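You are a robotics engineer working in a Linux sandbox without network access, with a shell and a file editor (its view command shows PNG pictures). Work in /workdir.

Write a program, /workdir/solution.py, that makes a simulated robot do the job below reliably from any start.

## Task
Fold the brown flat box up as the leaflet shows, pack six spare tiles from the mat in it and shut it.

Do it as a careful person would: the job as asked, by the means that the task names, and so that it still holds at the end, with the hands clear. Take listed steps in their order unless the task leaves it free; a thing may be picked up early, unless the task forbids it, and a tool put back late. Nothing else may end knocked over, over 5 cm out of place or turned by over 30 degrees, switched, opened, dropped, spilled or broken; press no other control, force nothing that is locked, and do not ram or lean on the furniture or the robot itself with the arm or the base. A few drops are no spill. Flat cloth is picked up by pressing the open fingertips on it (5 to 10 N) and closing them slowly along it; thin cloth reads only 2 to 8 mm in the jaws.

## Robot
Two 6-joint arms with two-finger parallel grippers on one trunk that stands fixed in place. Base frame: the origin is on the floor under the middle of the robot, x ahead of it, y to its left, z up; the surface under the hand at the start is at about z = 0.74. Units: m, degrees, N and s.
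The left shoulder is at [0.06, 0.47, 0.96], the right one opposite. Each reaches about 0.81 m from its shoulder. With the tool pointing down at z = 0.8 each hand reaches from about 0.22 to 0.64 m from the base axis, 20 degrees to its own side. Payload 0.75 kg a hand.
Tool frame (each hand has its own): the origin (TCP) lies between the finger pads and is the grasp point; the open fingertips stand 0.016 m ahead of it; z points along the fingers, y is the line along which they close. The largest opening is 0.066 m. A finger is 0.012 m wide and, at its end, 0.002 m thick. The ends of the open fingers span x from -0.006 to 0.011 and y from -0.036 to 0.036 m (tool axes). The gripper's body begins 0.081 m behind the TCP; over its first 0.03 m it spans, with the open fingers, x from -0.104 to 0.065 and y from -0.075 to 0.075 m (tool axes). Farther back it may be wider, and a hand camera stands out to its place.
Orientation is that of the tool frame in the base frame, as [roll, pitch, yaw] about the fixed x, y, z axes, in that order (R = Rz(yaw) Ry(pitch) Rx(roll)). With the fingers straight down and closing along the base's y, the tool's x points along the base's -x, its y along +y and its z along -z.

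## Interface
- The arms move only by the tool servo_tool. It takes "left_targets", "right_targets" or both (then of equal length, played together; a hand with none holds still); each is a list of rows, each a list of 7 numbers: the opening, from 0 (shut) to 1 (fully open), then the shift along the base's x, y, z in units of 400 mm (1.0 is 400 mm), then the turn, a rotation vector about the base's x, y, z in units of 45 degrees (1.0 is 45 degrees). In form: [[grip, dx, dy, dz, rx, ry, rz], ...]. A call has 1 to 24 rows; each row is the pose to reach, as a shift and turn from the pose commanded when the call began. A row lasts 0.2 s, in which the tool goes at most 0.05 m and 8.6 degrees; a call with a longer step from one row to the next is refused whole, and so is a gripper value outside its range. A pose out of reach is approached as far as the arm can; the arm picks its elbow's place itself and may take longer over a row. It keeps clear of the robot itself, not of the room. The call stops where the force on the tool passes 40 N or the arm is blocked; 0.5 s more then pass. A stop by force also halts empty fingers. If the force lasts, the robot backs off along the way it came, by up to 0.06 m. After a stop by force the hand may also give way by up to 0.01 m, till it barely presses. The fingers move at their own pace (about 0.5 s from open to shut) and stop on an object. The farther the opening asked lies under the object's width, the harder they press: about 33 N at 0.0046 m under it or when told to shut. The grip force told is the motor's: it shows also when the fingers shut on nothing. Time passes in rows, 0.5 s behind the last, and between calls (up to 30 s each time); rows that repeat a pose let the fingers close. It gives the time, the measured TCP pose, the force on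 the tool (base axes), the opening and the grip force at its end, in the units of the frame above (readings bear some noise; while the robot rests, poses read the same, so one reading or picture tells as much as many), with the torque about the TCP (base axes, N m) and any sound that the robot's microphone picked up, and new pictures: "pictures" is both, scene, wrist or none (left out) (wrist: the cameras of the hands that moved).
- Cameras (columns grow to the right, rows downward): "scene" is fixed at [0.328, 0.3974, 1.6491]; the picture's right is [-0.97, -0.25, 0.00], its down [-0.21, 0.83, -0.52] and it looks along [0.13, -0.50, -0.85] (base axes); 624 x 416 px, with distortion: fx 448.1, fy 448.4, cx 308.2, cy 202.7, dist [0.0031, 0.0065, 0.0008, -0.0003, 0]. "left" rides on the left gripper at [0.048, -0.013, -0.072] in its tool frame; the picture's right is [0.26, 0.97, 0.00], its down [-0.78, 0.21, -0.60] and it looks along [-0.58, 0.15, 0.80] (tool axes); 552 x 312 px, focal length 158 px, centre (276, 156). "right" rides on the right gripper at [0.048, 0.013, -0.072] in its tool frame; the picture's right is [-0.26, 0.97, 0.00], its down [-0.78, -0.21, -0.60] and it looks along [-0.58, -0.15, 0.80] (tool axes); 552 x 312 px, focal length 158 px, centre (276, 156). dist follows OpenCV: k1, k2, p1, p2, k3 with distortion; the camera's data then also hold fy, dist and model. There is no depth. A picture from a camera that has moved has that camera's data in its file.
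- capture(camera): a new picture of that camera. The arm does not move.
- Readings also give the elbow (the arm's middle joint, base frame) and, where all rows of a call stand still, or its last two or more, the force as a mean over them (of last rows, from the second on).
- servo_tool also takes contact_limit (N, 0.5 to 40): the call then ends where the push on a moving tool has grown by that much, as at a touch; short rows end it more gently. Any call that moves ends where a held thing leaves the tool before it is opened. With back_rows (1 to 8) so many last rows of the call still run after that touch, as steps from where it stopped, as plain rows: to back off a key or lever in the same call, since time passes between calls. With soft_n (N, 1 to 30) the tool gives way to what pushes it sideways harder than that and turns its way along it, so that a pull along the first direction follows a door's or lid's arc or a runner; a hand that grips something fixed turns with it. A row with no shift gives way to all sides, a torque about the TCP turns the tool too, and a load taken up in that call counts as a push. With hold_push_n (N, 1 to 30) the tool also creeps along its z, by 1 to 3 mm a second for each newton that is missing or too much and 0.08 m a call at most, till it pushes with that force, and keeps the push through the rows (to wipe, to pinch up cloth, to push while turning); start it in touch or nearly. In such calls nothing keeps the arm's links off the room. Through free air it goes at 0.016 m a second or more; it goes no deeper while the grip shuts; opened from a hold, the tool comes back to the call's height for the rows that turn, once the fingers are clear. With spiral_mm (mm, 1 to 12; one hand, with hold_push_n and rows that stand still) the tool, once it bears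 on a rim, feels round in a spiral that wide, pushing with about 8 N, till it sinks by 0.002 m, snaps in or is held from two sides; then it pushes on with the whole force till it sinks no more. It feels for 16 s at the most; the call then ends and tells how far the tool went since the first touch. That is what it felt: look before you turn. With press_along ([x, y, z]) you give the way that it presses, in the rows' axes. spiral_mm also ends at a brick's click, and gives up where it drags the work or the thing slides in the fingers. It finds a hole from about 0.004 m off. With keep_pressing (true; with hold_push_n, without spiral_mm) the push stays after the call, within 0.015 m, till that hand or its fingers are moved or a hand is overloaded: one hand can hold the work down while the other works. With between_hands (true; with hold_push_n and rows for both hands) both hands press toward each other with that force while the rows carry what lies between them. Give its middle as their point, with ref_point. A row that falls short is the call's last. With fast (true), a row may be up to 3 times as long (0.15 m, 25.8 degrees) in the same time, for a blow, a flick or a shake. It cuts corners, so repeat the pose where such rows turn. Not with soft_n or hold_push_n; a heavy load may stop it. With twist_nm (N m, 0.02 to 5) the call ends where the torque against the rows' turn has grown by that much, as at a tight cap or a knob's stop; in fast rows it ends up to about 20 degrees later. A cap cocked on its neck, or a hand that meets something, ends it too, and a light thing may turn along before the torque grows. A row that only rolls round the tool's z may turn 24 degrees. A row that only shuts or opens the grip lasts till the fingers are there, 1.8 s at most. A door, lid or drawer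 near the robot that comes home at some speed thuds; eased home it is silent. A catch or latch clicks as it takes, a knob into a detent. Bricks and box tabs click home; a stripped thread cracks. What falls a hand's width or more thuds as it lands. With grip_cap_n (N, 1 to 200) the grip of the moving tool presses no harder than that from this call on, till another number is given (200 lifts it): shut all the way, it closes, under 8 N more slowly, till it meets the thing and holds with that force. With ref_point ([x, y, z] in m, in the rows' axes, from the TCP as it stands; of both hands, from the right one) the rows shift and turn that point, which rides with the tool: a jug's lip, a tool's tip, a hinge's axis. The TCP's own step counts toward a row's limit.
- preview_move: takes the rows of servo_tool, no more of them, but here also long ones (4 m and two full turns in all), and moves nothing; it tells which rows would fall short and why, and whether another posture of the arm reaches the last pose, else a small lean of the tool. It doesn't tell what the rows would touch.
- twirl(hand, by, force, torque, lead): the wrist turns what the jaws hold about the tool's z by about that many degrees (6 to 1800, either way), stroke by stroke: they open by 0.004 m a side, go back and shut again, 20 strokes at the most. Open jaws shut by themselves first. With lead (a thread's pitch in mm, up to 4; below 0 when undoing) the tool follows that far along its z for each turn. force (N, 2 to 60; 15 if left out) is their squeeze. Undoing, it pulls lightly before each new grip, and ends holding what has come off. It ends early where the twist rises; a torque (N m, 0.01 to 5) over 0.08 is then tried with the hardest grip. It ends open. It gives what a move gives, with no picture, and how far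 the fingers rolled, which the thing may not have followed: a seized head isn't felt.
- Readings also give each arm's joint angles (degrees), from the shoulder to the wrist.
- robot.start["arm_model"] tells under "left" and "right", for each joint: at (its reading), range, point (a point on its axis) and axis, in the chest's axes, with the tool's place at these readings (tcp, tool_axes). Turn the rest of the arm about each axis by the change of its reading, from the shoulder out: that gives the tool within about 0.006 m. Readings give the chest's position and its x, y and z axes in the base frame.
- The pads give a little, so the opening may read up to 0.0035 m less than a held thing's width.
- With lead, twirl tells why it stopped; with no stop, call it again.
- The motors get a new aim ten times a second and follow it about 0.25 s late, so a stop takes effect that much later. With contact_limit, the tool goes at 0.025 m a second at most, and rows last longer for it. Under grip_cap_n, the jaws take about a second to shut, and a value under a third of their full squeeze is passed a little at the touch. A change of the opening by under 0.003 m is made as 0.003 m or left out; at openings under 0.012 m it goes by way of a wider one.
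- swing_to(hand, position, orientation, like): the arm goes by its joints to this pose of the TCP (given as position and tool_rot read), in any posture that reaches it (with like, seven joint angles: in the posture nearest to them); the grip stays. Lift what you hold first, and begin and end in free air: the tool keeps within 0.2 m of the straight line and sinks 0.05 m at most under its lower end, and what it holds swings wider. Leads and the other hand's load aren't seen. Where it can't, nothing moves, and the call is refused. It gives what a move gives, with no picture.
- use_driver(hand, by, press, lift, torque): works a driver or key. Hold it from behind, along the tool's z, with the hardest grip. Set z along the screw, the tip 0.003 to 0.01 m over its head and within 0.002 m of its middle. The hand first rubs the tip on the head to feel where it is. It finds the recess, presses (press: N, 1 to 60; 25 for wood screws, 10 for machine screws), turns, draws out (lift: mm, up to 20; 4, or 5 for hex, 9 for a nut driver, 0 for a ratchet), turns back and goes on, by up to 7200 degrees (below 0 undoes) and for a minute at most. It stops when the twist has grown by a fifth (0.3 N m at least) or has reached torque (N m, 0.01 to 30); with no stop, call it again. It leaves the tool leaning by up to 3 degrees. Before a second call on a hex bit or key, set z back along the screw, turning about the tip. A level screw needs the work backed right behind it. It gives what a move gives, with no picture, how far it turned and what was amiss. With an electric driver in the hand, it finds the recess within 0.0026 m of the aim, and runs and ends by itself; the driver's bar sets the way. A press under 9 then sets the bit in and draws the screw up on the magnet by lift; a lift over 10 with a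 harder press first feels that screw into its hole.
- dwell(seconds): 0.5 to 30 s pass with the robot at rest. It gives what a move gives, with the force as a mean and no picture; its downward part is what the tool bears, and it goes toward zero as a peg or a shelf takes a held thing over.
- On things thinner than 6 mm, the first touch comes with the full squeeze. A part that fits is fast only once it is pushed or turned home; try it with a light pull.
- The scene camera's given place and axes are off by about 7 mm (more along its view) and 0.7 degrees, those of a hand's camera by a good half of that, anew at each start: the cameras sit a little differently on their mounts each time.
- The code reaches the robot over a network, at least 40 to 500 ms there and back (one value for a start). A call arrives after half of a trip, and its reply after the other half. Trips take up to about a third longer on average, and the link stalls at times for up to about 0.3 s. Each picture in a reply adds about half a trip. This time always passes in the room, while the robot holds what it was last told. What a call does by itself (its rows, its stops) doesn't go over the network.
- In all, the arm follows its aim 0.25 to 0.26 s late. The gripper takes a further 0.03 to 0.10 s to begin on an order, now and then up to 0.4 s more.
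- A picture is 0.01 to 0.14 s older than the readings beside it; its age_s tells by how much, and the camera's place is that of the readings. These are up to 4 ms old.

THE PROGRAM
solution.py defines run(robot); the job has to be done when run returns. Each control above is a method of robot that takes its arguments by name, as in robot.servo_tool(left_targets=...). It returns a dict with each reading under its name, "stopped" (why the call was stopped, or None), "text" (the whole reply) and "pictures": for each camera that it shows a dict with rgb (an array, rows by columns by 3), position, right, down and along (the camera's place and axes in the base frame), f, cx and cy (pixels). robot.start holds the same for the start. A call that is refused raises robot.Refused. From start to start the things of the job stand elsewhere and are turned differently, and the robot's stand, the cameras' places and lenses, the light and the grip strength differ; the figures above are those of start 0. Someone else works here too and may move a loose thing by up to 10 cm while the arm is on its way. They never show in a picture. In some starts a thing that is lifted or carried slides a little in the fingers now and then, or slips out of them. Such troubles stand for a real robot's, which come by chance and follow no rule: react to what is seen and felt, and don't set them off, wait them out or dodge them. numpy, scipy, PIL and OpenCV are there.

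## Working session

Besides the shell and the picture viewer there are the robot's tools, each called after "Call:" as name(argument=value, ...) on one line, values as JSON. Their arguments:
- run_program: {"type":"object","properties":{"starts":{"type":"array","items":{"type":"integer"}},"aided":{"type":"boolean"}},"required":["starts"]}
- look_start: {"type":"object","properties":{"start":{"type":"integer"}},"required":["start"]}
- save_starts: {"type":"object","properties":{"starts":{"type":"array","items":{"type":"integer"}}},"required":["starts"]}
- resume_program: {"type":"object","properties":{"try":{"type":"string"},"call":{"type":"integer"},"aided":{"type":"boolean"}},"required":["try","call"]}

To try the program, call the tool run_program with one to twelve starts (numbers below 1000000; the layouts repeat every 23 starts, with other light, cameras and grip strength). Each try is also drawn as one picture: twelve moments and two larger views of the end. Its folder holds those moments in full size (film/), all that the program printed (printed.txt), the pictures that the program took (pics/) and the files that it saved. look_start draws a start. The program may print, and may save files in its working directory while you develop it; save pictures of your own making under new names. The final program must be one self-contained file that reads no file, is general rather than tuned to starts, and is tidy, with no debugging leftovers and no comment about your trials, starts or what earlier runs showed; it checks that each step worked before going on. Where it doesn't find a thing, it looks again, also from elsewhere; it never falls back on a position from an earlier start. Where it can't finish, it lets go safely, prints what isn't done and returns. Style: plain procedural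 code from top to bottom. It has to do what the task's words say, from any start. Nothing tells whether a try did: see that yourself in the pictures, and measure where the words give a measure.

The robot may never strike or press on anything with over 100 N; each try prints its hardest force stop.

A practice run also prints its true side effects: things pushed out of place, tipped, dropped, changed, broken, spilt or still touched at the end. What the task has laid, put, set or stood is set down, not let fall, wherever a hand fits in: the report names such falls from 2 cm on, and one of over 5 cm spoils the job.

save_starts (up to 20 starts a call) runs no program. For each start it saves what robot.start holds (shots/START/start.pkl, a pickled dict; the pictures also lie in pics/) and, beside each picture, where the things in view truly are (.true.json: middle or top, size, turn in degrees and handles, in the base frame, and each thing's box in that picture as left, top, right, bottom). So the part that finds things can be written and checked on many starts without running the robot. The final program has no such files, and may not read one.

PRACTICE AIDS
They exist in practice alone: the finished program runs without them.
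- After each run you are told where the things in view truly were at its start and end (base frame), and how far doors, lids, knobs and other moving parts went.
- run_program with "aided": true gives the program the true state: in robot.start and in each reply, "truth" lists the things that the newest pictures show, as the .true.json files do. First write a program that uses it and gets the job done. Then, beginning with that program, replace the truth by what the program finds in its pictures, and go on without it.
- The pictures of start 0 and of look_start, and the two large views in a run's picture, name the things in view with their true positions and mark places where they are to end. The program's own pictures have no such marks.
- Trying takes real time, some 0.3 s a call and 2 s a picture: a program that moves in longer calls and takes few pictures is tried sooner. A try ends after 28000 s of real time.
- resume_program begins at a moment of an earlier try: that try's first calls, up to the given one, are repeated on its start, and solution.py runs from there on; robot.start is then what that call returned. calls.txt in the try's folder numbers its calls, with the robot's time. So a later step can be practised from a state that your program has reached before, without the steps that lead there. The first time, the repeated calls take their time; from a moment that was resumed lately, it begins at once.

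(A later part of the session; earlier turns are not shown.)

```bash
cd /workdir && cat src/c_job.py
```

```text
# ---------------------------------------------------------------- poses and looks
CAMERA_SIDE = (1, -1)
WORK = (412, -210, 207)


def tool_pose(point, z, y, at=TIP):
    z = unit(z)
    y = unit(np.asarray(y, float) - z * (z @ y))
    R = np.c_[np.cross(y, z), y, z]
    return frame(np.asarray(point, float) - R @ at, R)


def hinge_frame(rig, name):
    """Origin on the middle of the hinge, x along the flap as it lies flat, z up from the panel that carries it."""
    parent, at, axis, _ = PANELS[name]
    out = np.array([-axis[1], axis[0], 0.0])
    return box_pose(rig) @ panel_frames(fold_angles(rig))[parent] @ frame([*at, 0], np.c_[out, np.cross([0, 0, 1], out), [0, 0, 1]])


def across(x, z, axis, flip, gap=0, y=0, skew=0):
    """A hand that closes across a hinge, in the hinge's frame: inner fingertip at x, y, z; at axis 90 upright, over 90 leaning inward."""
    a = np.radians(axis)
    closing = flip * np.array([-np.sin(a), 0, np.cos(a)])
    return tool_pose([x, y, z], turn(closing * flip * skew) @ [-np.cos(a), 0, -np.sin(a)], closing, TIP + [0, flip * gap / 2, 0])


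def fingertip(rig, hand, side=0):
    return apply(true_pose(rig, hand), TIP + [0, side * rig.arms[hand].gap / 2, 0])


def angle_of(rig, name):
    return rig.state[SLOT[name]]


def set_after(angle):
    """Where a crease comes to rest after it has been bent this far."""
    return 0.585 * max(0, angle - 11.6)


def inspect(rig, hand, shift=3, twist=1.5, guesses=({},), **folds):
    """Looks at the box, which may have moved by about this much, with a hand's camera."""
    for name, spread in folds.items():
        doubt(rig, name, spread)
    for scale in (1, 3):
        doubt(rig, 'box', [scale * shift, scale * shift, 0, 0, 0, scale * twist])
        if best_of(rig, guesses, {hand: look(rig, hand)}):
            return
    raise Unfinished('the box was lost from sight')


def vantage(rig, hand, name, angles):
    """A pose near the hand's present one from which its camera tells best at which of these angles a flap stands."""
    arm, now = rig.arms[hand], aimed_pose(rig, hand)
    picture, clear = arm.view
    shapes = [[panel_frames({**fold_angles(rig), name: angle + more}) for more in (0, 6)] for angle in angles]
    places = [(frames, *piece_places(frames), piece_places(further)[0]) for frames, further in shapes]

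    def worth(T):
        view, values = np.linalg.inv(T @ rig.mounts[hand]) @ box_pose(rig), []
        eye, pixels = np.linalg.inv(view)[:3, 3], lambda points: np.clip(project(picture, apply(view, points)), -99, 999)
        for frames, middle, way, up, further in places:
            at = pixels(middle)
            seen = sample(clear, at) * ~hidden(middle, eye, frames)
            along, shift = pixels(middle + way) - at, pixels(further) - at
            apart = np.abs(along[:, 0] * shift[:, 1] - along[:, 1] * shift[:, 0]) / (np.linalg.norm(along, axis=1) + 1e-9)
            slant = ((eye - middle) * up).sum(1) / np.linalg.norm(eye - middle, axis=1)
            values.append((seen * np.minimum(apart, 2.5) * np.where(slant < -0.15, 1.5, np.where(slant < 0.15, 0.6, 1))).sum() + 0.1 * min(seen.sum(), 90))
        return min(values) + np.mean(values)

    steps, low = range(-105, 106, 35), TABLE + 68 - apply(now, TIP)[2]
    for T in sorted((moved(now, [x, y, low + z]) for x in steps for y in steps for z in (0, 40)), key=worth, reverse=True):
        q, miss = inverse(arm, T, arm.aim)
        if miss < 1 and crowding(rig, hand, [q], FULL_GAP) < 30 and strain(arm, [T], q) < 0.6:
            return T
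    return now


def measure(rig, hand, name, angles, **folds):
    """Finds at which of these angles a flap stands, after the box may have slid a little."""
    travel(rig, hand, vantage(rig, hand, name, angles), FULL_GAP)
    inspect(rig, hand, 4, 2.5, [{name: (angle, 5)} for angle in angles], **folds)
    note(rig, hand, 'measured')  #dev
    return angle_of(rig, name)


def park(rig, hand):
    travel(rig, hand, frame([370, 260, 1000] if hand == 'left' else [300, -400, 950], DOWN), FULL_GAP)


def find_box(rig, reach, twist):
    """Searches this far around where the box was, and this far turned: with the scene camera, then from above with a hand's."""
    middle, yaws = rig.state[SLOT['box'][:2]].copy(), rig.state[SLOT['box'][5]] + np.arange(-twist, twist, 3.0)
    scene = look(rig, 'scene')
    spots = likely_spots(rig, 'scene', scene, middle, reach, yaws)
    for x, y in (spots[0][:2], (420, -100), (420, -280), (340, -180)):
        travel(rig, 'right', frame([np.clip(x, 320, 450), np.clip(y, -330, -90), 960], DOWN), FULL_GAP)
        above = look(rig, 'right')
        guesses = [{'box': ([x, y, TABLE, 0, 0, yaw], [14, 14, 0.3, 0.03, 0.03, 2.5])} for x, y, yaw in spots + likely_spots(rig, 'right', above, middle, reach, yaws)]
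        if best_of(rig, guesses, {'right': above, 'scene': scene}):
            return inspect(rig, 'right')
    raise Unfinished('the box is not in sight')


def place(rig, hand, T, gap=None):
    go(rig, hand, T, gap)
    settle(rig, hand, T)


def easiest(rig, hand, options, path):
    return min(options, key=lambda option: max(0.3, strain(rig.arms[hand], path(option))))


# ---------------------------------------------------------------- sliding the box
def carry_along(rig, before, after):
    """The box has gone along with a hand."""
    B = after @ np.linalg.inv(before) @ box_pose(rig)
    slot = SLOT['box']
    rig.state[slot[:2]] = B[:2, 3]
    rig.state[slot[5]] += rotvec(after[:3, :3] @ before[:3, :3].T)[2]


def flat_pose(spot):
    return frame([spot[0], spot[1], TABLE], turn([0, 0, spot[2]]))


def way_to(rig, goal):
    now = rig.state[SLOT['box']][[0, 1, 5]]
    way = np.array(goal, float) - now
    way[2] = (way[2] + 180) % 360 - 180
    return now, way


def drag_box(rig, goal):
    """Presses two fingertips on the base and drags the blank, unturned, till its middle is at goal."""
    for _ in range(4):
        now, way = way_to(rig, [*goal, 0])
        if np.linalg.norm(way[:2]) < 45:
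            return
        grip = easiest(rig, 'right', [tool_pose([0, 0, THICK], [0, 0, -1], turn([0, 0, a]) @ [1, 0, 0]) for a in range(0, 360, 90)],
                       lambda G: [box_pose(rig) @ G, moved(box_pose(rig) @ G, [*way[:2], 0])])
        travel(rig, 'right', moved(box_pose(rig) @ grip, [0, 0, 70]), 66)
        inspect(rig, 'right')
        start, push = box_pose(rig) @ grip, {'right': ([0, 0, -10], TIP)}
        place(rig, 'right', moved(start, [0, 0, 6]))
        go(rig, 'right', start, push=push, rest=1)
        before, end = true_pose(rig, 'right'), moved(start, [*way_to(rig, [*goal, 0])[1][:2], 0])
        go(rig, 'right', end, pace=(10, 4), push=push)
        carry_along(rig, before, true_pose(rig, 'right'))
        go(rig, 'right', moved(end, [0, 0, 70]))
        inspect(rig, 'right', 3 + 0.05 * np.linalg.norm(way[:2]), 3)
        note(rig, 'right', 'dragged')  #dev
    raise Unfinished('the blank would not slide to its place')


def turning_spot(rig):
    """Where the blank can be turned to its working pose without its lid sweeping into things."""
    _, y, yaw = rig.state[SLOT['box']][[0, 1, 5]]
    return (340, np.clip(y, -270, -200)) if yaw % 360 > 240 else WORK[:2]


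def move_box(rig, goal, side='sideR'):
    """Pinches a raised side and slides the box to goal: x, y and yaw."""
    for _ in range(3):
        now, way = way_to(rig, goal)
        if np.linalg.norm(way[:2]) < 10 and abs(way[2]) < 4:
            return
        via = [(*turning_spot(rig), yaw) for yaw in (now[2], 235)] if now[2] % 360 > 240 else []
        spots = [now + way_to(rig, spot)[1] for spot in (*via, goal)]
        grip = easiest(rig, 'right', [tool_pose([*PANELS[side][1], 15], [0, 0, -1], [flip, 0, 0]) for flip in CAMERA_SIDE],
                       lambda G: [flat_pose(spot) @ G for spot in (now, *spots)])
        travel(rig, 'right', moved(box_pose(rig) @ grip, [0, 0, 55]), 62)
        inspect(rig, 'right')
        place(rig, 'right', box_pose(rig) @ grip)
        glide(rig, {'right': [(box_pose(rig) @ grip, gap) for gap in (45, 30, 15, 0)]}, rest=2, grip_cap_n=20)
        before, spots = true_pose(rig, 'right'), [way_to(rig, goal)[0]] + spots
        path = [a + (b - a) * part for a, b in zip(spots, spots[1:]) for part in np.linspace(0, 1, 2 + int(abs(b[2] - a[2]) / 15))[1:]]
        glide(rig, {'right': [(flat_pose(spot) @ grip, 0) for spot in path]}, pace=(10, 4))
        carry_along(rig, before, true_pose(rig, 'right'))
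        end = flat_pose(path[-1]) @ grip
        glide(rig, {'right': [(end, 20), (end, 40), (end, 62), (end, 62), (moved(end, [0, 0, 55]), 62)]})
        inspect(rig, 'right', 5, 4, **{side: 1 if angle_of(rig, 'inner') < 60 else 0})
        note(rig, 'right', 'moved')  #dev
    raise Unfinished('the box would not slide to its place')


# ---------------------------------------------------------------- holding the box
def hold_down(rig, hand, spot, lean):
    """Presses the shut fingertips on the flat card at spot, the hand leaning toward the lid by so many degrees."""
    along = turn([-lean, 0, 0]) @ [0, 0, -1]
    grip = easiest(rig, hand, [tool_pose([*spot, THICK], along, closing) for closing in ([1, 0, 0], [-1, 0, 0], [0, 1, 0], [0, -1, 0])],
                   lambda G: [box_pose(rig) @ G])
    travel(rig, hand, moved(box_pose(rig) @ grip, [0, 0, 65]), FULL_GAP)
    inspect(rig, hand)
    go(rig, hand, aimed_pose(rig, hand), 0, rest=2, grip_cap_n=20)
    place(rig, hand, moved(box_pose(rig) @ grip, [0, 0, 6]))
    go(rig, hand, box_pose(rig) @ grip, push={hand: ([0, 0, -10], TIP)}, rest=1)


def let_go(rig, hand, gap=None, rise=70):
    if gap is not None:
        go(rig, hand, aimed_pose(rig, hand), gap, rest=3)
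    go(rig, hand, moved(aimed_pose(rig, hand), [0, 0, rise]))


# ---------------------------------------------------------------- creases
STEEP = 134


def lever(rig, tool, keys, pace=(5, 3), **options):
    """With the right hand's inner fingertip pressing inside the hinge, goes through keys of (axis, expected gap, opening asked)."""
    arm, (flip, skew) = rig.arms['right'], tool.stance
    poses = [(tool.hinge @ across(-tool.inset, 1.5, axis, flip, gap, skew=skew * max(0, axis - 95) / 37), asked) for axis, gap, asked in keys]
    glide(rig, {'right': poses}, pace=pace, rest=1, push={'right': (tool.hinge[:3, :3] @ tool.push, TIP + [0, flip * arm.gap / 2, 0])}, **options)
    felt = arm.force @ tool.hinge[:3, :3]
    tool.push = tool.push + 0.6 * (felt - np.clip(felt, [-8, -8, tool.press - 3], [13, 8, tool.press + 3]))


def jaw_gap(inset, length, axis, angle):
    """The opening at which the jaws hold a flap at this angle."""
    a, b = np.radians(axis), np.radians(angle)
    return np.where(b < a, inset * np.sin(a) + length * np.sin(np.minimum(a - b, np.pi / 2)) + 2, inset * np.sin(b) / np.cos(b - a))


def take_edge(rig, tool, axis, span):
    tool.push, tool.press, wide = np.array([0, 0, -10.0]), 20, min(FULL_GAP, span + 12)
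    lever(rig, tool, [(axis, wide, wide)], grip_cap_n=8)
    lever(rig, tool, [(axis, span, span - 4), (axis, span, span - 10)])
    note(rig, 'right', 'shut')  #dev


def leave_edge(rig, tool, axis):
    tool.push = np.array([0, 0, -1.0])
    lever(rig, tool, [(axis, rig.arms['right'].gap, rig.arms['right'].gap), (axis - 4, FULL_GAP, FULL_GAP)], (6, 4))
    go(rig, 'right', tool.hinge @ across(-tool.inset, 7, 92, tool.stance[0], FULL_GAP))


def level_axis(span):
    """The lean at which one fingertip is on the card and the other just above the table."""
    return 90.4 - np.degrees(THICK / span)


def break_crease(rig, tool, length, axes):
    """Clamps a flat flap by its edge and tips it up past the point where its crease gives."""
    arm, level = rig.arms['right'], level_axis(tool.inset + length)
    take_edge(rig, tool, level, tool.inset + length)
    gap, tool.press = arm.gap, 27
    tool.push += [0, 0, -6]
    lever(rig, tool, [(level, gap, gap - 4)])
    tool.push += [-6, 0, 0]
    lever(rig, tool, [(level, gap - 1, gap - 10)] * 2, grip_cap_n=17)
    note(rig, 'right', 'clamped')  #dev
    for step, axis in enumerate(axes):
        asked = gap - 11 - 2 * step
        lever(rig, tool, [(axis, arm.gap - 1.5, asked)])
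        note(rig, 'right', 'tipped')  #dev
    held = arm.gap > asked + 0.7
    leave_edge(rig, tool, axis)
    return held


def fold_over(rig, tool, length, angle, reach):
    """Leans the hand and shuts the jaws step by step on a flap's edge."""
    arm, axis = rig.arms['right'], 90
    least = float(jaw_gap(tool.inset, length, STEEP, reach)) - 1 if reach < STEEP else 0
    take_edge(rig, tool, axis, tool.inset + length * np.cos(np.radians(angle)))
    if angle < 20:
        tool.push += [-3, 0, 0]
    for _ in range(12):
        axis, gap = min(STEEP, axis + 11), arm.gap
        lever(rig, tool, [(axis, max(0, gap - 4), min(gap - 3, max(least, gap - 11)) if axis < STEEP else max(least, gap - 11))])
        note(rig, 'right', 'lean')  #dev
        if arm.gap < 2 or (axis == STEEP and gap - arm.gap < 2):
            break
    leave_edge(rig, tool, axis)


def lever_path(hinge, stance):
    return [hinge @ across(-20, 0, axis, stance[0], 40, skew=stance[1] * (axis - 95) / 37) for axis in (90, STEEP)]


def crease_flap(rig, name, length, wanted, slack=4):
    """With one fingertip inside a hinge and the other at the flap's edge, levers the flap up, stroke by stroke,
    till the jaws can shut on it and fold it so far over that it comes to rest at the wanted angle."""
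    stance = easiest(rig, 'right', [(flip, skew) for skew in (0, 20, -20) for flip in CAMERA_SIDE], lambda s: lever_path(hinge_frame(rig, name), s))
    reach = wanted / 0.585 + 11.6
    last_inset = max(20, (length * np.sin(np.radians(reach - STEEP)) + 3) / np.sin(np.radians(STEEP)))
    pose = lambda inset, z, axis=90: hinge_frame(rig, name) @ across(-inset, z, axis, stance[0], FULL_GAP)
    angles, progress = range(0, wanted + 26, 11), True
    travel(rig, 'right', pose(12, 70), FULL_GAP)
    inspect(rig, 'right')
    angle = angle_of(rig, name) and measure(rig, 'right', name, angles)
    for _ in range(7):
        if angle > wanted - slack:
            return
        fresh = angle < 8 or (angle < 20 and not progress)
        inset = min(last_inset, FULL_GAP - 8 - length * np.cos(np.radians(angle)))
        axis = level_axis(inset + length) if fresh else 90
        go(rig, 'right', pose(inset, 55, axis), FULL_GAP)
        place(rig, 'right', pose(inset, 20, axis))
        inspect(rig, 'right', 1, 0.5)
        place(rig, 'right', pose(inset, 7, axis))
        tool = SimpleNamespace(hinge=hinge_frame(rig, name), stance=stance, inset=inset)
        believe(rig, name, max(angle, 10), 10)
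        if not fresh or break_crease(rig, tool, length, (108, 123) if name == 'rim' else (108,)):
            fold_over(rig, tool, length, max(angle, 9), reach)
        go(rig, 'right', pose(inset, 55))
        before, angle = angle, measure(rig, 'right', name, angles, **({'inner': 3} if name == 'rim' else {}))
        progress = angle > before + 4
        if inset == last_inset and angle > 60:
            last_inset += 0.9 * (wanted - angle)
    raise Unfinished('the %s would not take a crease' % name)


def at_ear(name, roll, z, flip):
    sx, sy = (1 if name[-1] == 'R' else -1), (1 if name[0] == 'b' else -1)
    return frame([sx * 101.5, sy * 70.7, z], turn([0, 0, sx * sy * roll])) @ tool_pose([0, sy * 39, 0], [0, 0, -1], [flip, 0, 0])


def crease_ear(rig, name):
    """Pinches an ear from above near its end and rolls it in so far that it comes to rest square to its side."""
    pose, top = lambda roll, z, flip: box_pose(rig) @ at_ear(name, roll, z, flip), 163
    angles = (0, 14, 28, 42, 56, 70, 84)
    for _ in range(3):
        flip = easiest(rig, 'right', CAMERA_SIDE, lambda f: [pose(roll, 25, f) for roll in np.linspace(0, top, 5)])
        start = max(0, angle_of(rig, name))
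        travel(rig, 'right', pose(start, 70, flip), 50)
        inspect(rig, 'right')
        place(rig, 'right', pose(start, 25, flip))
        believe(rig, name, max(start, 10), 10)
        glide(rig, {'right': [(pose(start, 25, flip), gap) for gap in (30, 15, 0)]}, rest=2, grip_cap_n=25)
        note(rig, 'right', 'pinched')  #dev
        glide(rig, {'right': [(pose(roll, 25, flip), 0) for roll in np.linspace(start, top, 12)[1:]]}, pace=(10, 7), rest=1)
        note(rig, 'right', 'rolled')  #dev
        glide(rig, {'right': [(pose(roll, 25, flip), gap) for roll, gap in ((145, 0), (125, 0), (105, 0), (88, 0), (88, 25), (88, 50))]}, pace=(10, 7), rest=1)
        go(rig, 'right', pose(88, 75, flip))
        believe(rig, name, 84, 7)
        if measure(rig, 'right', name, angles, **{PANELS[name][0]: 2}) > 78:
            return
    raise Unfinished('an ear would not take a crease')


def crease_ears(rig, side, x):
    """The left hand holds the blank down while the right creases the two ears of a side."""
    park(rig, 'right')
    hold_down(rig, 'left', (x, -148), -38)
    for name in ('bear' + side, 'fear' + side):
        if angle_of(rig, name) <= 78:
            crease_ear(rig, name)
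    let_go(rig, 'left')
    park(rig, 'left')


# ---------------------------------------------------------------- the front wall
# Strokes of the left hand: keys of (x, z, axis, opening) for the lower fingertip in the hinge's frame, and the force that they take.
LIFT = [(43.2 * np.cos(_a) + 22 * np.cos(_b), 43.2 * np.sin(_a) + 22 * np.sin(_b), np.degrees(_b), 0)
        for _a, _b in np.radians([(0, 54), (20, 57), (40, 60), (58, 62)])]
SCOOP = [([(84, 9, 56, 66), (62, 10, 55, 66), (58, 16, 54, 60), (57, 17, 54, 25), LIFT[0], LIFT[0]], None),
         (LIFT[1:], (-3, 0, 3)),
         ([(*LIFT[-1][:3], 30), (*LIFT[-1][:3], 66), (62, 30, 56, 66), (58, 7, 54, 66), (34, 7, 53, 66)], None),
         ([(17, 24, 53, 66), (7, 33, 53, 66)], (-3, 0, 0)),
         ([(30, 24, 54, 66), (66, 28, 56, 66)], None)]
ROLL = [([(96, 30, 57, 35), (80, 30, 56, 35)], None),
        ([(51, 37, 55, 35), (26, 40, 54, 35)], (-3, 0, -1)),
        ([(4, 36, 54, 35)], (-3, 0, -1)),
        ([(3, 22, 54, 42)], (-1, 0, -4)),
        ([(3, 10, 54, 44)], (-1, 0, -4)),
        ([(3, 9, 54, 30), (3, 9, 54, 20)], (0, 0, -1))]


def at_front(hinge, key, stance, y):
    return hinge @ across(*key[:3], stance[0], -key[3], y=y, skew=stance[1])


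def front_stance(rig):
    return easiest(rig, 'left', [(flip, skew) for skew in (0, 12, -12) for flip in (-1,)],
                   lambda stance: [at_front(hinge_frame(rig, 'front'), key, stance, y) for strokes, y in ((SCOOP, 0), (ROLL, -50)) for keys, _ in strokes for key in keys])


def play_front(rig, strokes, stance, y, squeeze):
    hinge = hinge_frame(rig, 'front')
    place(rig, 'left', at_front(hinge, strokes[0][0][0], stance, y), strokes[0][0][0][3])
    for keys, force in strokes:
        push = {'left': (hinge[:3, :3] @ force, TIP)} if force else {}
        glide(rig, {'left': [(at_front(hinge, key, stance, y), key[3]) for key in keys]}, pace=(6, 4), push=push, grip_cap_n=squeeze, rest=2)
        look2(rig, ['left', 'right']); note(rig, 'left', 'front'); print('     lower tip', apply(np.linalg.inv(hinge), fingertip(rig, 'left', -stance[0])), keys[-1])  #dev


def crease_front(rig):
    """While the right hand holds the base, the left pinches the raised inner wall and lifts the front wall by it,
    then gets a finger under the front wall and pushes it upright."""
    stance = front_stance(rig)
    for _ in range(4):
        travel(rig, 'left', at_front(hinge_frame(rig, 'front'), (85, 55, 58, 66), stance, 0), FULL_GAP)
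        if angle_of(rig, 'front'):
            measure(rig, 'left', 'front', range(0, 80, 12), inner=3, rim=8)
            travel(rig, 'left', at_front(hinge_frame(rig, 'front'), (85, 55, 58, 66), stance, 0), FULL_GAP)
        inspect(rig, 'left')
        note(rig, 'left', 'seen')  #dev
        if angle_of(rig, 'front') > 35:
            return
        believe(rig, 'front', 45, 8)
        play_front(rig, SCOOP, stance, 0, 15)
    raise Unfinished('the front wall would not rise')


def at_wall(x, y, z, flip, gap=0):
    """The upright right hand across the front wall, in the box's frame; the outer fingertip is at x, y, z."""
    return tool_pose([x, y, z], turn([0, 8, 0]) @ [0, 0, -1], [0, flip, 0], TIP - [0, flip * gap / 2, 0])


def roll_front(rig):
    """The left hand rolls the inner wall over the ears and holds it; the right presses it down and squeezes it to the front wall."""
    play_front(rig, ROLL, front_stance(rig), -50, 10)
    for name, (angle, spread) in dict(front=(83, 3), rim=(88, 5), inner=(24, 8), fearL=(89, 1), fearR=(89, 1), sideL=(90, 1), sideR=(90, 1)).items():
        believe(rig, name, angle, spread)
    let_go(rig, 'right')
    pose = lambda y, z, gap: (box_pose(rig) @ at_wall(55, y, z, 1, gap), gap)
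    travel(rig, 'right', *pose(-92, 75, 66))
    inspect(rig, 'right', 4, 2)
    place(rig, 'right', *pose(-88, 55, 38))
    go(rig, 'right', *pose(-87, 8, 38), pace=(6, 4), push={'right': ([0, 0, -4], TIP)}, rest=1, grip_cap_n=200)
    glide(rig, {'right': [pose(-78, 7, gap) for gap in (33, 28, 23, 18, 12, 6, 0)]}, rest=3)
    note(rig, 'right', 'squeezed')  #dev
    rolled = rig.arms['right'].gap < 14
    go(rig, 'left', aimed_pose(rig, 'left'), 50, rest=2)
    go(rig, 'left', aimed_pose(rig, 'left') @ frame([0, 0, -70]))
    park(rig, 'left')
    let_go(rig, 'right', 36)
    if not rolled:
        raise Unfinished('the inner wall would not roll over')


def seat_tabs(rig):
    """Presses on the rim till the inner wall's tabs click into their slots."""
    for name, angle in dict(front=90, rim=78, inner=102, fearL=90, fearR=90, sideL=90, sideR=90).items():
        believe(rig, name, angle, 5 if name in ('rim', 'inner') else 0.01)
    pose = lambda z, flip: box_pose(rig) @ tool_pose([0, -69.5, z], [0, 0, -1], [flip, 0, 0])
    flip = easiest(rig, 'right', CAMERA_SIDE, lambda f: [pose(50, f)])
    for force in (10, 16, 22):
        travel(rig, 'right', pose(85, flip), FULL_GAP)
        inspect(rig, 'right', 4, 2)
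        note(rig, 'right', 'above rim')  #dev
        place(rig, 'right', pose(54, flip))
        go(rig, 'right', pose(46, flip), push={'right': ([0, 0, -force], TIP)}, rest=3)
        note(rig, 'right', 'pressed')  #dev
        go(rig, 'right', pose(85, flip))
        if rig.clicks >= 2:
            for name in ('front', 'rim', 'inner'):
                believe(rig, name, 90, 0.01)
            return
    raise Unfinished('the tabs would not click into their slots')


def fold_front(rig):
    move_box(rig, (388, -205, 210))
    hold_down(rig, 'right', (0, 30), 31)
    crease_front(rig)
    roll_front(rig)
```

```bash
cd /workdir && cat src/d_tiles.py src/e_lid.py src/f_run.py
```

```text
# ---------------------------------------------------------------- tiles
TILE = (45.0, 18.0)
MAT_TOP = 8.0
# Places in the box: x, y, and whether the fingers close along the box's x there.
SLOTS = [(54, 40, 1), (-54, 40, 1), (0, 42, 0), (58, -18, 0), (0, -18, 0), (-58, -18, 0)]
LOOKOUTS = [('left', 370, 260), ('left', 500, 190), ('left', 400, 40), ('right', 400, -120), ('right', 520, -260), ('right', 310, -280), ('left', 290, 180)]


def square_kernel(yaw, step):
    axis = np.arange(-int(40 / step), int(40 / step) + 1) * step
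    X, Y = np.meshgrid(axis, axis, indexing='ij')
    c, s = np.cos(np.radians(yaw)), np.sin(np.radians(yaw))
    out = np.maximum(np.abs(c * X + s * Y), np.abs(c * Y - s * X)) - TILE[0] / 2
    inside, ring = np.clip(-out / 2, 0, 1) * (0.3 + np.exp(out / 5)), np.clip(out / 2, 0, 1) * np.clip((6 - out) / 2, 0, 1)
    return (inside / inside.sum() - 0.6 * ring / ring.sum()).astype(np.float32)


def find_tiles(rig, camera, picture, middle, reach, step=1.5):
    """The tiles in a square of the table, as (x, y, yaw, height of what they lie on)."""
    image, found = redness(picture), []
    xs, ys = (c + np.arange(-reach - 40, reach + 40, step) for c in middle[:2])
    yaws = np.arange(0, 90, 5.0)
    for level in (MAT_TOP, THICK / 2):
        top, foot = (from_above(rig, camera, picture, image, xs, ys, level + z) for z in (TILE[1], 0))
        red = [np.where(v[..., 1] > 0.5, np.clip((v[..., 0] - 0.08) / 0.2, 0, 1), 0.4) for v in (top, foot)]
        solid = np.minimum(*red).astype(np.float32)
        green = cv2.blur((foot[..., 0] * foot[..., 1] < -0.13).astype(np.float32), (int(80 / step),) * 2)
        scores = np.array([cv2.filter2D(solid, -1, square_kernel(yaw, step)) for yaw in yaws])
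        best = cv2.GaussianBlur(scores.max(0), (0, 0), 0.7)
        while best.max() > 0.5:
            i, j = np.unravel_index(best.argmax(), best.shape)
            best[np.hypot(*np.meshgrid(xs - xs[i], ys - ys[j], indexing='ij')) < 41] = 0
            yaw = np.degrees(np.angle(np.exp(20 * scores[:, i, j] + 4j * np.radians(yaws)).sum())) / 4
            if (green[i, j] > 0.12) == (level == MAT_TOP) and all(np.hypot(xs[i] - t[0], ys[j] - t[1]) > 30 for t in found):
                found.append(np.array([xs[i], ys[j], yaw, level]))
    return found


def tile_frame(tile, quarter=0):
    return frame([tile[0], tile[1], TABLE + tile[3]], turn([0, 0, tile[2] + 90 * quarter]))


def slot_place(rig, slot):
    return np.array([*apply(box_pose(rig), [*slot[:2], 0])[:2], rig.state[SLOT['box'][5]], THICK])


def nearest_tile(rig, hand, spot, reach, packed=()):
    """Looks with the hand's camera for the loose tile nearest to a spot."""
    tiles = find_tiles(rig, hand, look(rig, hand), spot, reach, 1 if reach < 150 else 2)
    tiles = [t for t in tiles if t[0] < LEAFLET_X and all(np.hypot(*(t - slot_place(rig, slot))[:2]) > 22 for slot in packed)]
    return min(tiles, key=lambda t: np.hypot(*(t[:2] - spot[:2])), default=None)


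def search_tile(rig, near, packed):
    for hand, x, y in LOOKOUTS:
        if (hand, x, y) != LOOKOUTS[0]:
            park(rig, HANDS[hand == 'left'])
        travel(rig, hand, frame([x, y, 1000], DOWN), FULL_GAP)
        tile = nearest_tile(rig, hand, near, 440, packed)
        if tile is not None:
            return tile
    raise Unfinished('only %d tiles are in the box, and no other is in sight' % len(packed))


def ferry_spot(rig):
    """A bare spot of the table in front of the box that both hands reach."""
    travel(rig, 'left', frame([370, 20, 1000], DOWN), FULL_GAP)
    picture, xs, ys = look(rig, 'left'), np.arange(240, 480, 4.0), np.arange(-200, 100, 4.0)
    top = from_above(rig, 'left', picture, redness(picture), xs, ys, 0)
    room = 4 * cv2.distanceTransform((np.abs(top[..., 0] * top[..., 1]) < 0.15).astype(np.uint8), cv2.DIST_L2, 5)
    X, Y = np.meshgrid(xs, ys, indexing='ij')
    ahead = -74 - apply(np.linalg.inv(box_pose(rig)), np.dstack([X, Y, X]))[..., 1]
    best = np.argmax(np.minimum(np.minimum(room, ahead - 15), 55) - 0.1 * np.hypot(X - 360, Y + 40))
    return np.array([X.flat[best], Y.flat[best], rig.state[SLOT['box'][5]], 0])


def carry_tile(rig, hand, tile, goal, quarters, packed):
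    """Takes a tile and sets it down at goal(), turned by one of these quarter turns. False if the tile was not found or was lost."""
    arm = rig.arms[hand]
    hold = lambda spot, quarter, pitch, z: moved(tile_frame(spot, quarter) @ tool_pose([0, 0, 6], turn([0, pitch, 0]) @ [0, 0, -1], [0, 1, 0]), [0, 0, z])
    path = lambda a, b, pitch: [hold(tile, a, pitch, 60), hold(goal(), b, pitch, 60)]
    for _ in range(4):
        for pitch in (0, 14, -14, 28, -28):
            a, b = easiest(rig, hand, [(a, b) for a in range(4) for b in quarters], lambda ab: path(*ab, pitch))
            if strain(arm, path(a, b, pitch)) < 0.6:
                break
        travel(rig, hand, hold(tile, a, pitch, 60), FULL_GAP)
        seen = nearest_tile(rig, hand, tile, 130, packed)
        if seen is None:
            return False
        seen[2] = tile[2] + (seen[2] - tile[2] + 45) % 90 - 45
        tile, off = seen, np.hypot(*(seen - tile)[:2])
        if off < 25:
            break
    place(rig, hand, hold(tile, a, pitch, 25))
    go(rig, hand, hold(tile, a, pitch, 0), pace=(8, 4))
    go(rig, hand, aimed_pose(rig, hand), 0, rest=4, grip_cap_n=25)
    note(rig, hand, 'gripped')  #dev
    height = 58 if hand == 'right' else 40
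    held = abs(arm.gap - TILE[0]) < 5
    if held:
        rig.carrying = True
        glide(rig, {hand: [(hold(tile, a, pitch, height - tile[3]), 0), (hold(goal(), b, pitch, height - goal()[3]), 0)]}, pace=(15, 6))
        place(rig, hand, hold(goal(), b, pitch, 24))
        rig.carrying = False
        go(rig, hand, hold(goal(), b, pitch, -2), pace=(7, 4), rest=1)
        note(rig, hand, 'lowered')  #dev
    go(rig, hand, aimed_pose(rig, hand), TILE[0] + 7, rest=3)
    go(rig, hand, moved(aimed_pose(rig, hand), [0, 0, 70]), pace=(10, 4))
    return held


def pack_tiles(rig):
    """The left hand brings each tile from the mat to where the right hand reaches it; the right hand lays it in the box."""
    move_box(rig, (390, -215, 214))
    park(rig, 'right')
    packed, ferry = rig.packed, ferry_spot(rig)
    print('ferry', ferry)  #dev
    for _ in range(16):
        slot = next(slot for slot in SLOTS if slot not in packed)
        tile = search_tile(rig, ferry, packed)
        if np.hypot(*(tile[:2] - rig.arms['right'].points[1][:2])) > 570:
            if true_pose(rig, 'right')[1, 3] > -300:
                park(rig, 'right')
            if not carry_tile(rig, 'left', tile, lambda: ferry, (1, 3), packed):
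                continue
            tile = ferry
        park(rig, 'left')
        if carry_tile(rig, 'right', tile, lambda: slot_place(rig, slot), (slot[2], slot[2] + 2), packed):
            inspect(rig, 'right')
            laid = nearest_tile(rig, 'right', slot_place(rig, slot), 40, packed)
            tilenote(rig, laid, slot)  #dev
            if laid is not None and np.hypot(*(laid - slot_place(rig, slot))[:2]) < 10:
                packed.append(slot)
        if len(packed) == len(SLOTS):
            return
    raise Unfinished('only %d tiles are in the box' % len(packed))


# ---------------------------------------------------------------- the lid
def polar(radius, angle, centre=(0, 0)):
    return centre[0] + radius * np.cos(np.radians(angle)), centre[1] + radius * np.sin(np.radians(angle))


def at_back(xz, axis, flip=1):
    """The right hand behind the box, its fingertips at x, z from the back wall's hinge; in the box's frame."""
    return frame([0, 74, THICK / 2], turn([0, 0, 90])) @ across(*xz, axis, flip)


def at_tuck(back):
    return at_back(polar(21, 65 + back, polar(181.3, back)), 65 + 0.85 * back)


def lid_frame(rise):
    """Origin on the lid's hinge, y toward the back, z out of the lid, which stands so many degrees open."""
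    return frame([0, 74, 43.3 + THICK / 2], turn([-rise, 0, 0]))


def paddle(x, yz, axis, flip):
    """The open right hand behind the box, its left fingertip at x and at y, z from the back wall's hinge."""
    return tool_pose([x, 74 + yz[0], THICK / 2 + yz[1]], [0, *polar(-1, axis)], [flip, 0, 0], TIP - [0, flip * FULL_GAP / 2, 0])


def astride(rise, x, flip):
    """The open right hand with one fingertip on the lid and the other, at x, beside the right wing."""
    closing, back = turn([0, 18, 0]) @ [1, 0, 0], turn([0, 18, 0]) @ [0, *polar(1, 62 + rise)]
    return lid_frame(rise) @ tool_pose([x, -100, -17], -back, flip * closing, TIP + [0, flip * FULL_GAP / 2, 0])


def at_wing(rise, angle):
    """The left hand's shut fingertips on the left wing as it stands at this angle."""
    out, deep = polar(22, angle - 6)
    back = np.array([-0.47, -0.7, 0.53])
    return tool_pose(apply(lid_frame(rise), [-96.9 - out, -98, -deep]), -back, np.cross(back, [0, 0, 1]))


def at_flap(y, z, gap):
    """The left hand in front of the box, its upper fingertip at y, z."""
    return frame(axes=turn([0, 0, -90])) @ across(-y, z, 61, -1, gap), gap


def on_lid(rise, inset, lift=0):
    """The left hand with its upper fingertip on the lid, this far from the flap, and the lower one before the flap."""
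    return at_flap(*apply(lid_frame(rise), [0, inset - 138, THICK / 2 + lift])[1:], 31)


SIDE_GRIP = tool_pose([-101.5, -25, 26], turn([40, 0, 0]) @ [0, 0, -1], [1, 0, 0])


def raise_back(rig):
    """While the left hand holds a side, the right lifts the lid by its flap till the back wall has its crease."""
    B = lambda: box_pose(rig)
    travel(rig, 'right', moved(B() @ at_tuck(0), [0, 0, 60]), FULL_GAP)
    inspect(rig, 'right', tuck=3)
    travel(rig, 'left', moved(B() @ SIDE_GRIP, [0, 0, 55]), 50)
    inspect(rig, 'left')
    place(rig, 'left', B() @ SIDE_GRIP)
    glide(rig, {'left': [(B() @ SIDE_GRIP, gap) for gap in (35, 20, 0)]}, rest=2, grip_cap_n=30)
    go(rig, 'left', true_pose(rig, 'left'), push={'left': ([0, 0, -9], TIP)}, rest=1)
    note(rig, 'left', 'held')  #dev
    inspect(rig, 'right')
    place(rig, 'right', B() @ at_tuck(0) @ frame([0, 0, -25]), 30)
    place(rig, 'right', B() @ at_tuck(0))
    glide(rig, {'right': [(B() @ at_tuck(0), gap) for gap in (20, 10, 0)]}, rest=2, grip_cap_n=12)
    note(rig, 'right', 'pinch')  #dev
    glide(rig, {'right': [(B() @ at_tuck(back), 0) for back in range(10, 80, 11)]}, pace=(10, 4))
    look2(rig, ['left', 'right']); note(rig, 'right', 'lifted')  #dev
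    glide(rig, {'right': [(B() @ at_tuck(back), gap) for back, gap in ((63, 0), (50, 0), (37, 0), (37, 20), (37, 40))]}, pace=(10, 4), rest=2)
    go(rig, 'right', B() @ at_tuck(37) @ frame([0, 0, -40]))
    believe(rig, 'back', 37, 5)
    inspect(rig, 'right', 3, 1, lid=4, tuck=4)
    note(rig, 'right', 'rest')  #dev


def insist(rig, goals, extra, within=2.5):
    """Against a light load: commands the hands beyond their goals till the fingertips are there."""
    for _ in range(6):
        glide(rig, {hand: [(moved(T, extra[hand]), None)] for hand, T in goals.items()}, pace=(4, 4))
        misses = {hand: apply(T, TIP) - fingertip(rig, hand) for hand, T in goals.items()}
        print('   miss', {k: v@box_pose(rig)[:3,:3] for k,v in misses.items()})  #dev
        if max(np.linalg.norm(miss) for miss in misses.values()) < within:
            return True
        for hand, miss in misses.items():
            extra[hand] = np.clip(extra[hand] + miss, -22, 22)
    return False


def lean_lid(rig, flip):
    """The right hand gets under the lid and pushes it over till the wings hang just above the sides."""
    B, back = box_pose(rig), angle_of(rig, 'back')
    spots = [(polar(r, a), axis) for r, a, axis in ((250, back, 75), (218, back - 10, 55), (172, back - 6, 55), (165, 55, 55), (158, 70, 55), (155, 88, 55))]
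    spots += [(polar(105, 177 - rise, (0, 43.3)), 62) for rise in (75, 62)]
    travel(rig, 'right', B @ paddle(70, *spots[0], flip), FULL_GAP)
    glide(rig, {'right': [(B @ paddle(70, *spot, flip), FULL_GAP) for spot in spots[1:]] + [(B @ astride(49, 134, flip), FULL_GAP)]}, pace=(9, 4))
    go(rig, 'left', true_pose(rig, 'left'), 30, rest=3)
    go(rig, 'left', aimed_pose(rig, 'left') @ frame([0, 0, -60]))
    believe(rig, 'back', 90.5, 0.5)
    believe(rig, 'lid', 38, 3)
    inspect(rig, 'left', 5, 2)
    look2(rig, ['left', 'right']); note(rig, 'right', 'leaned')  #dev


def tuck_wings(rig, flip):
    """Both hands press the wings in and lead them down between the sides."""
    B = box_pose(rig)
    travel(rig, 'left', B @ at_wing(51, 15), 0)
    glide(rig, {'left': [(B @ at_wing(51, angle), 0) for angle in (45, 70, 98)], 'right': [(B @ astride(49, x, flip), FULL_GAP) for x in (118, 106, 96)]}, pace=(5, 4))
    extra = {hand: np.zeros(3) for hand in HANDS}
    insist(rig, {'left': B @ at_wing(51, 98), 'right': B @ astride(49, 96, flip)}, extra)
    look2(rig, ['left', 'right']); note(rig, 'left', 'wings in')  #dev
    glide(rig, {'left': [(moved(B @ at_wing(rise + 2, 98), part * extra['left']), 0) for rise, part in ((42, 0.8), (33, 0.5))],
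                'right': [(moved(B @ astride(rise, 96, flip), extra['right']), FULL_GAP) for rise in (42, 33)]}, pace=(4, 4))
    look2(rig, ['left', 'right']); note(rig, 'left', 'e33')  #dev
    glide(rig, {'left': [(moved(B @ at_wing(35, 30), B[:3, :3] @ [-15, -10, 0]), 0)], 'right': [(B @ astride(27, 104, flip), FULL_GAP)]}, pace=(6, 4))
    go(rig, 'right', B @ astride(19, 106, flip), pace=(4, 4))
    for name, (angle, spread) in dict(lid=(69, 3), wingL=(87, 0.01), wingR=(87, 0.01)).items():
        believe(rig, name, angle, spread)
    look2(rig, ['left', 'right']); note(rig, 'left', 'e19')  #dev


def tuck_flap(rig, flip):
    """The left hand takes over the lid, the right backs the box up; the left pushes the flap in and presses the lid home."""
    pose = lambda key: (box_pose(rig) @ key[0], key[1])
    travel(rig, 'left', *pose(on_lid(20, -25, 40)))
    inspect(rig, 'left', 5, 2, tuck=4)
    B = box_pose(rig)
    place(rig, 'left', *pose(on_lid(20, 6, 16)))
    glide(rig, {'left': [pose(on_lid(20, inset)) for inset in (8, 14)]}, pace=(4, 4))
    look2(rig, ['left', 'right']); note(rig, 'left', 'left on')  #dev
    behind = lambda y, z: B @ paddle(-33, (y, z), 62, flip)
    glide(rig, {'right': [(T, FULL_GAP) for T in (B @ astride(19, 112, flip), moved(B @ astride(19, 112, flip), [0, 0, 25]), behind(40, 90), behind(28, 30))]})
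    place(rig, 'right', behind(14, 30))
    go(rig, 'right', behind(4, 30), pace=(4, 4))
    look2(rig, ['left', 'right']); note(rig, 'right', 'backstop')  #dev
    extra = {'left': np.zeros(3)}
    for rise, inset in ((20, 23), (15, 25), (10.5, 25)):
        insist(rig, {'left': pose(on_lid(rise, inset))[0]}, extra, 2)
        look2(rig, ['left', 'right']); note(rig, 'left', 'e%d' % rise)  #dev
    glide(rig, {'left': [pose(at_flap(*key)) for key in ((-51, 69, 31), (-51, 62, 46))]}, pace=(4, 4))
    look2(rig, ['left', 'right']); note(rig, 'left', 'shifted')  #dev
    go(rig, 'left', *pose(at_flap(-51, 46, 46)), pace=(4, 4), push={'left': ([0, 0, -6], TIP)}, rest=2)
    look2(rig, ['left', 'right']); note(rig, 'left', 'pressed')  #dev
    go(rig, 'left', *pose(at_flap(-53, 62, 46)), pace=(3, 4))
    go(rig, 'left', *pose(at_flap(-75, 120, 46)))
    look2(rig, ['left', 'right']); note(rig, 'left', 'released')  #dev
    glide(rig, {'right': [(behind(30, 32), FULL_GAP), (behind(50, 100), FULL_GAP)]})
    look2(rig, ['left', 'right']); note(rig, 'left', 'clear')  #dev


def shut_lid(rig):
    park(rig, 'left')
    move_box(rig, (352, -168, 222))
    raise_back(rig)
    lean_lid(rig, -1)
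    tuck_wings(rig, -1)
    tuck_flap(rig, -1)


# ---------------------------------------------------------------- the job
def get_ready(rig):
    """Learns how the hand cameras sit and finds the blank."""
    for hand, arm in rig.arms.items():
        for x in (370, 440, 300):
            if arm.view is None:
                travel(rig, hand, frame([x, 260 if hand == 'left' else -300, 960], DOWN), FULL_GAP)
                picture = look(rig, hand)
                if see_fingers(rig, hand, picture):
                    arm.view = {key: picture[key] for key in ('f', 'cx', 'cy')}, cv2.erode(clear_of_robot(picture).astype(np.uint8), np.ones((7, 7)), borderValue=0)
        if arm.view is None:
            raise Unfinished('the %s camera does not show its fingers' % hand)
        park(rig, hand)
    find_box(rig, 300, 180)


def first_side(rig):
    if not angle_of(rig, 'sideR'):
        drag_box(rig, turning_spot(rig))
    crease_flap(rig, 'sideR', 43.5, 82, 5)


def crease_at(rig, spot, *flap):
    move_box(rig, spot)
    crease_flap(rig, *flap)


def ears_of(rig, side, x):
    move_box(rig, WORK)
    crease_ears(rig, side, x)


LID_WORK = (368, -195, 216)
STEPS = [('finding the blank', get_ready),
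         ('raising the right side', first_side),
         ('raising the left side', crease_at, WORK, 'sideL', 43.5, 82, 5),
         ('folding the right ears in', ears_of, 'R', -75),
         ('folding the left ears in', ears_of, 'L', 45),
         ('creasing the top of the front wall', crease_at, WORK, 'rim', 47.8, 30, 8),
         ('rolling the front wall over', fold_front),
         ('seating the tabs', seat_tabs),
         ('raising the right wing', crease_at, LID_WORK, 'wingR', 33.1, 45, 8),
         ('raising the left wing', crease_at, LID_WORK, 'wingL', 33.1, 45, 8),
         ('raising the tuck flap', crease_at, LID_WORK, 'tuck', 34.2, 68, 5),
         ('packing the tiles', pack_tiles),
         ('shutting the lid', shut_lid)]


def stand_clear(rig):
    """Lets go, setting down a tile that is still in the jaws, and parks the hands, the higher one first."""
    for hand, arm in sorted(rig.arms.items(), key=lambda item: -item[1].read[2, 3]):
        if rig.carrying and arm.grip == 0 and abs(arm.gap - TILE[0]) < 5:
            go(rig, hand, moved(true_pose(rig, hand), [0, 0, TABLE + 8 - fingertip(rig, hand)[2]]), pace=(6, 4))
        go(rig, hand, true_pose(rig, hand), min(FULL_GAP, arm.gap + 14), rest=3)
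    rig.carrying = False
    for hand, arm in sorted(rig.arms.items(), key=lambda item: -item[1].read[2, 3]):
        park(rig, hand)


def attempt(rig, step, *arguments, tries=5):
    """Does a step; after a mishap, takes the hands away, looks for the box anew and begins it again. Returns what was amiss."""
    for count in range(tries):
        try:
            if count:
                stand_clear(rig)
            if count and step not in (get_ready, stand_clear):
                find_box(rig, 150, 60)
            return step(rig, *arguments)
        except (Unfinished, rig.robot.Refused) as mishap:
            amiss = str(mishap)
            print('MISHAP', rig.robot.n, amiss)  #dev
    return amiss


def run(robot):
    rig = set_up(robot)
    for index, (_, step, *arguments) in enumerate(STEPS):
        amiss = attempt(rig, step, *arguments)
        if amiss:
            print('Not done: %s (%s).' % (', '.join(name for name, *_ in STEPS[index:]), amiss))
            break
    attempt(rig, stand_clear)
```

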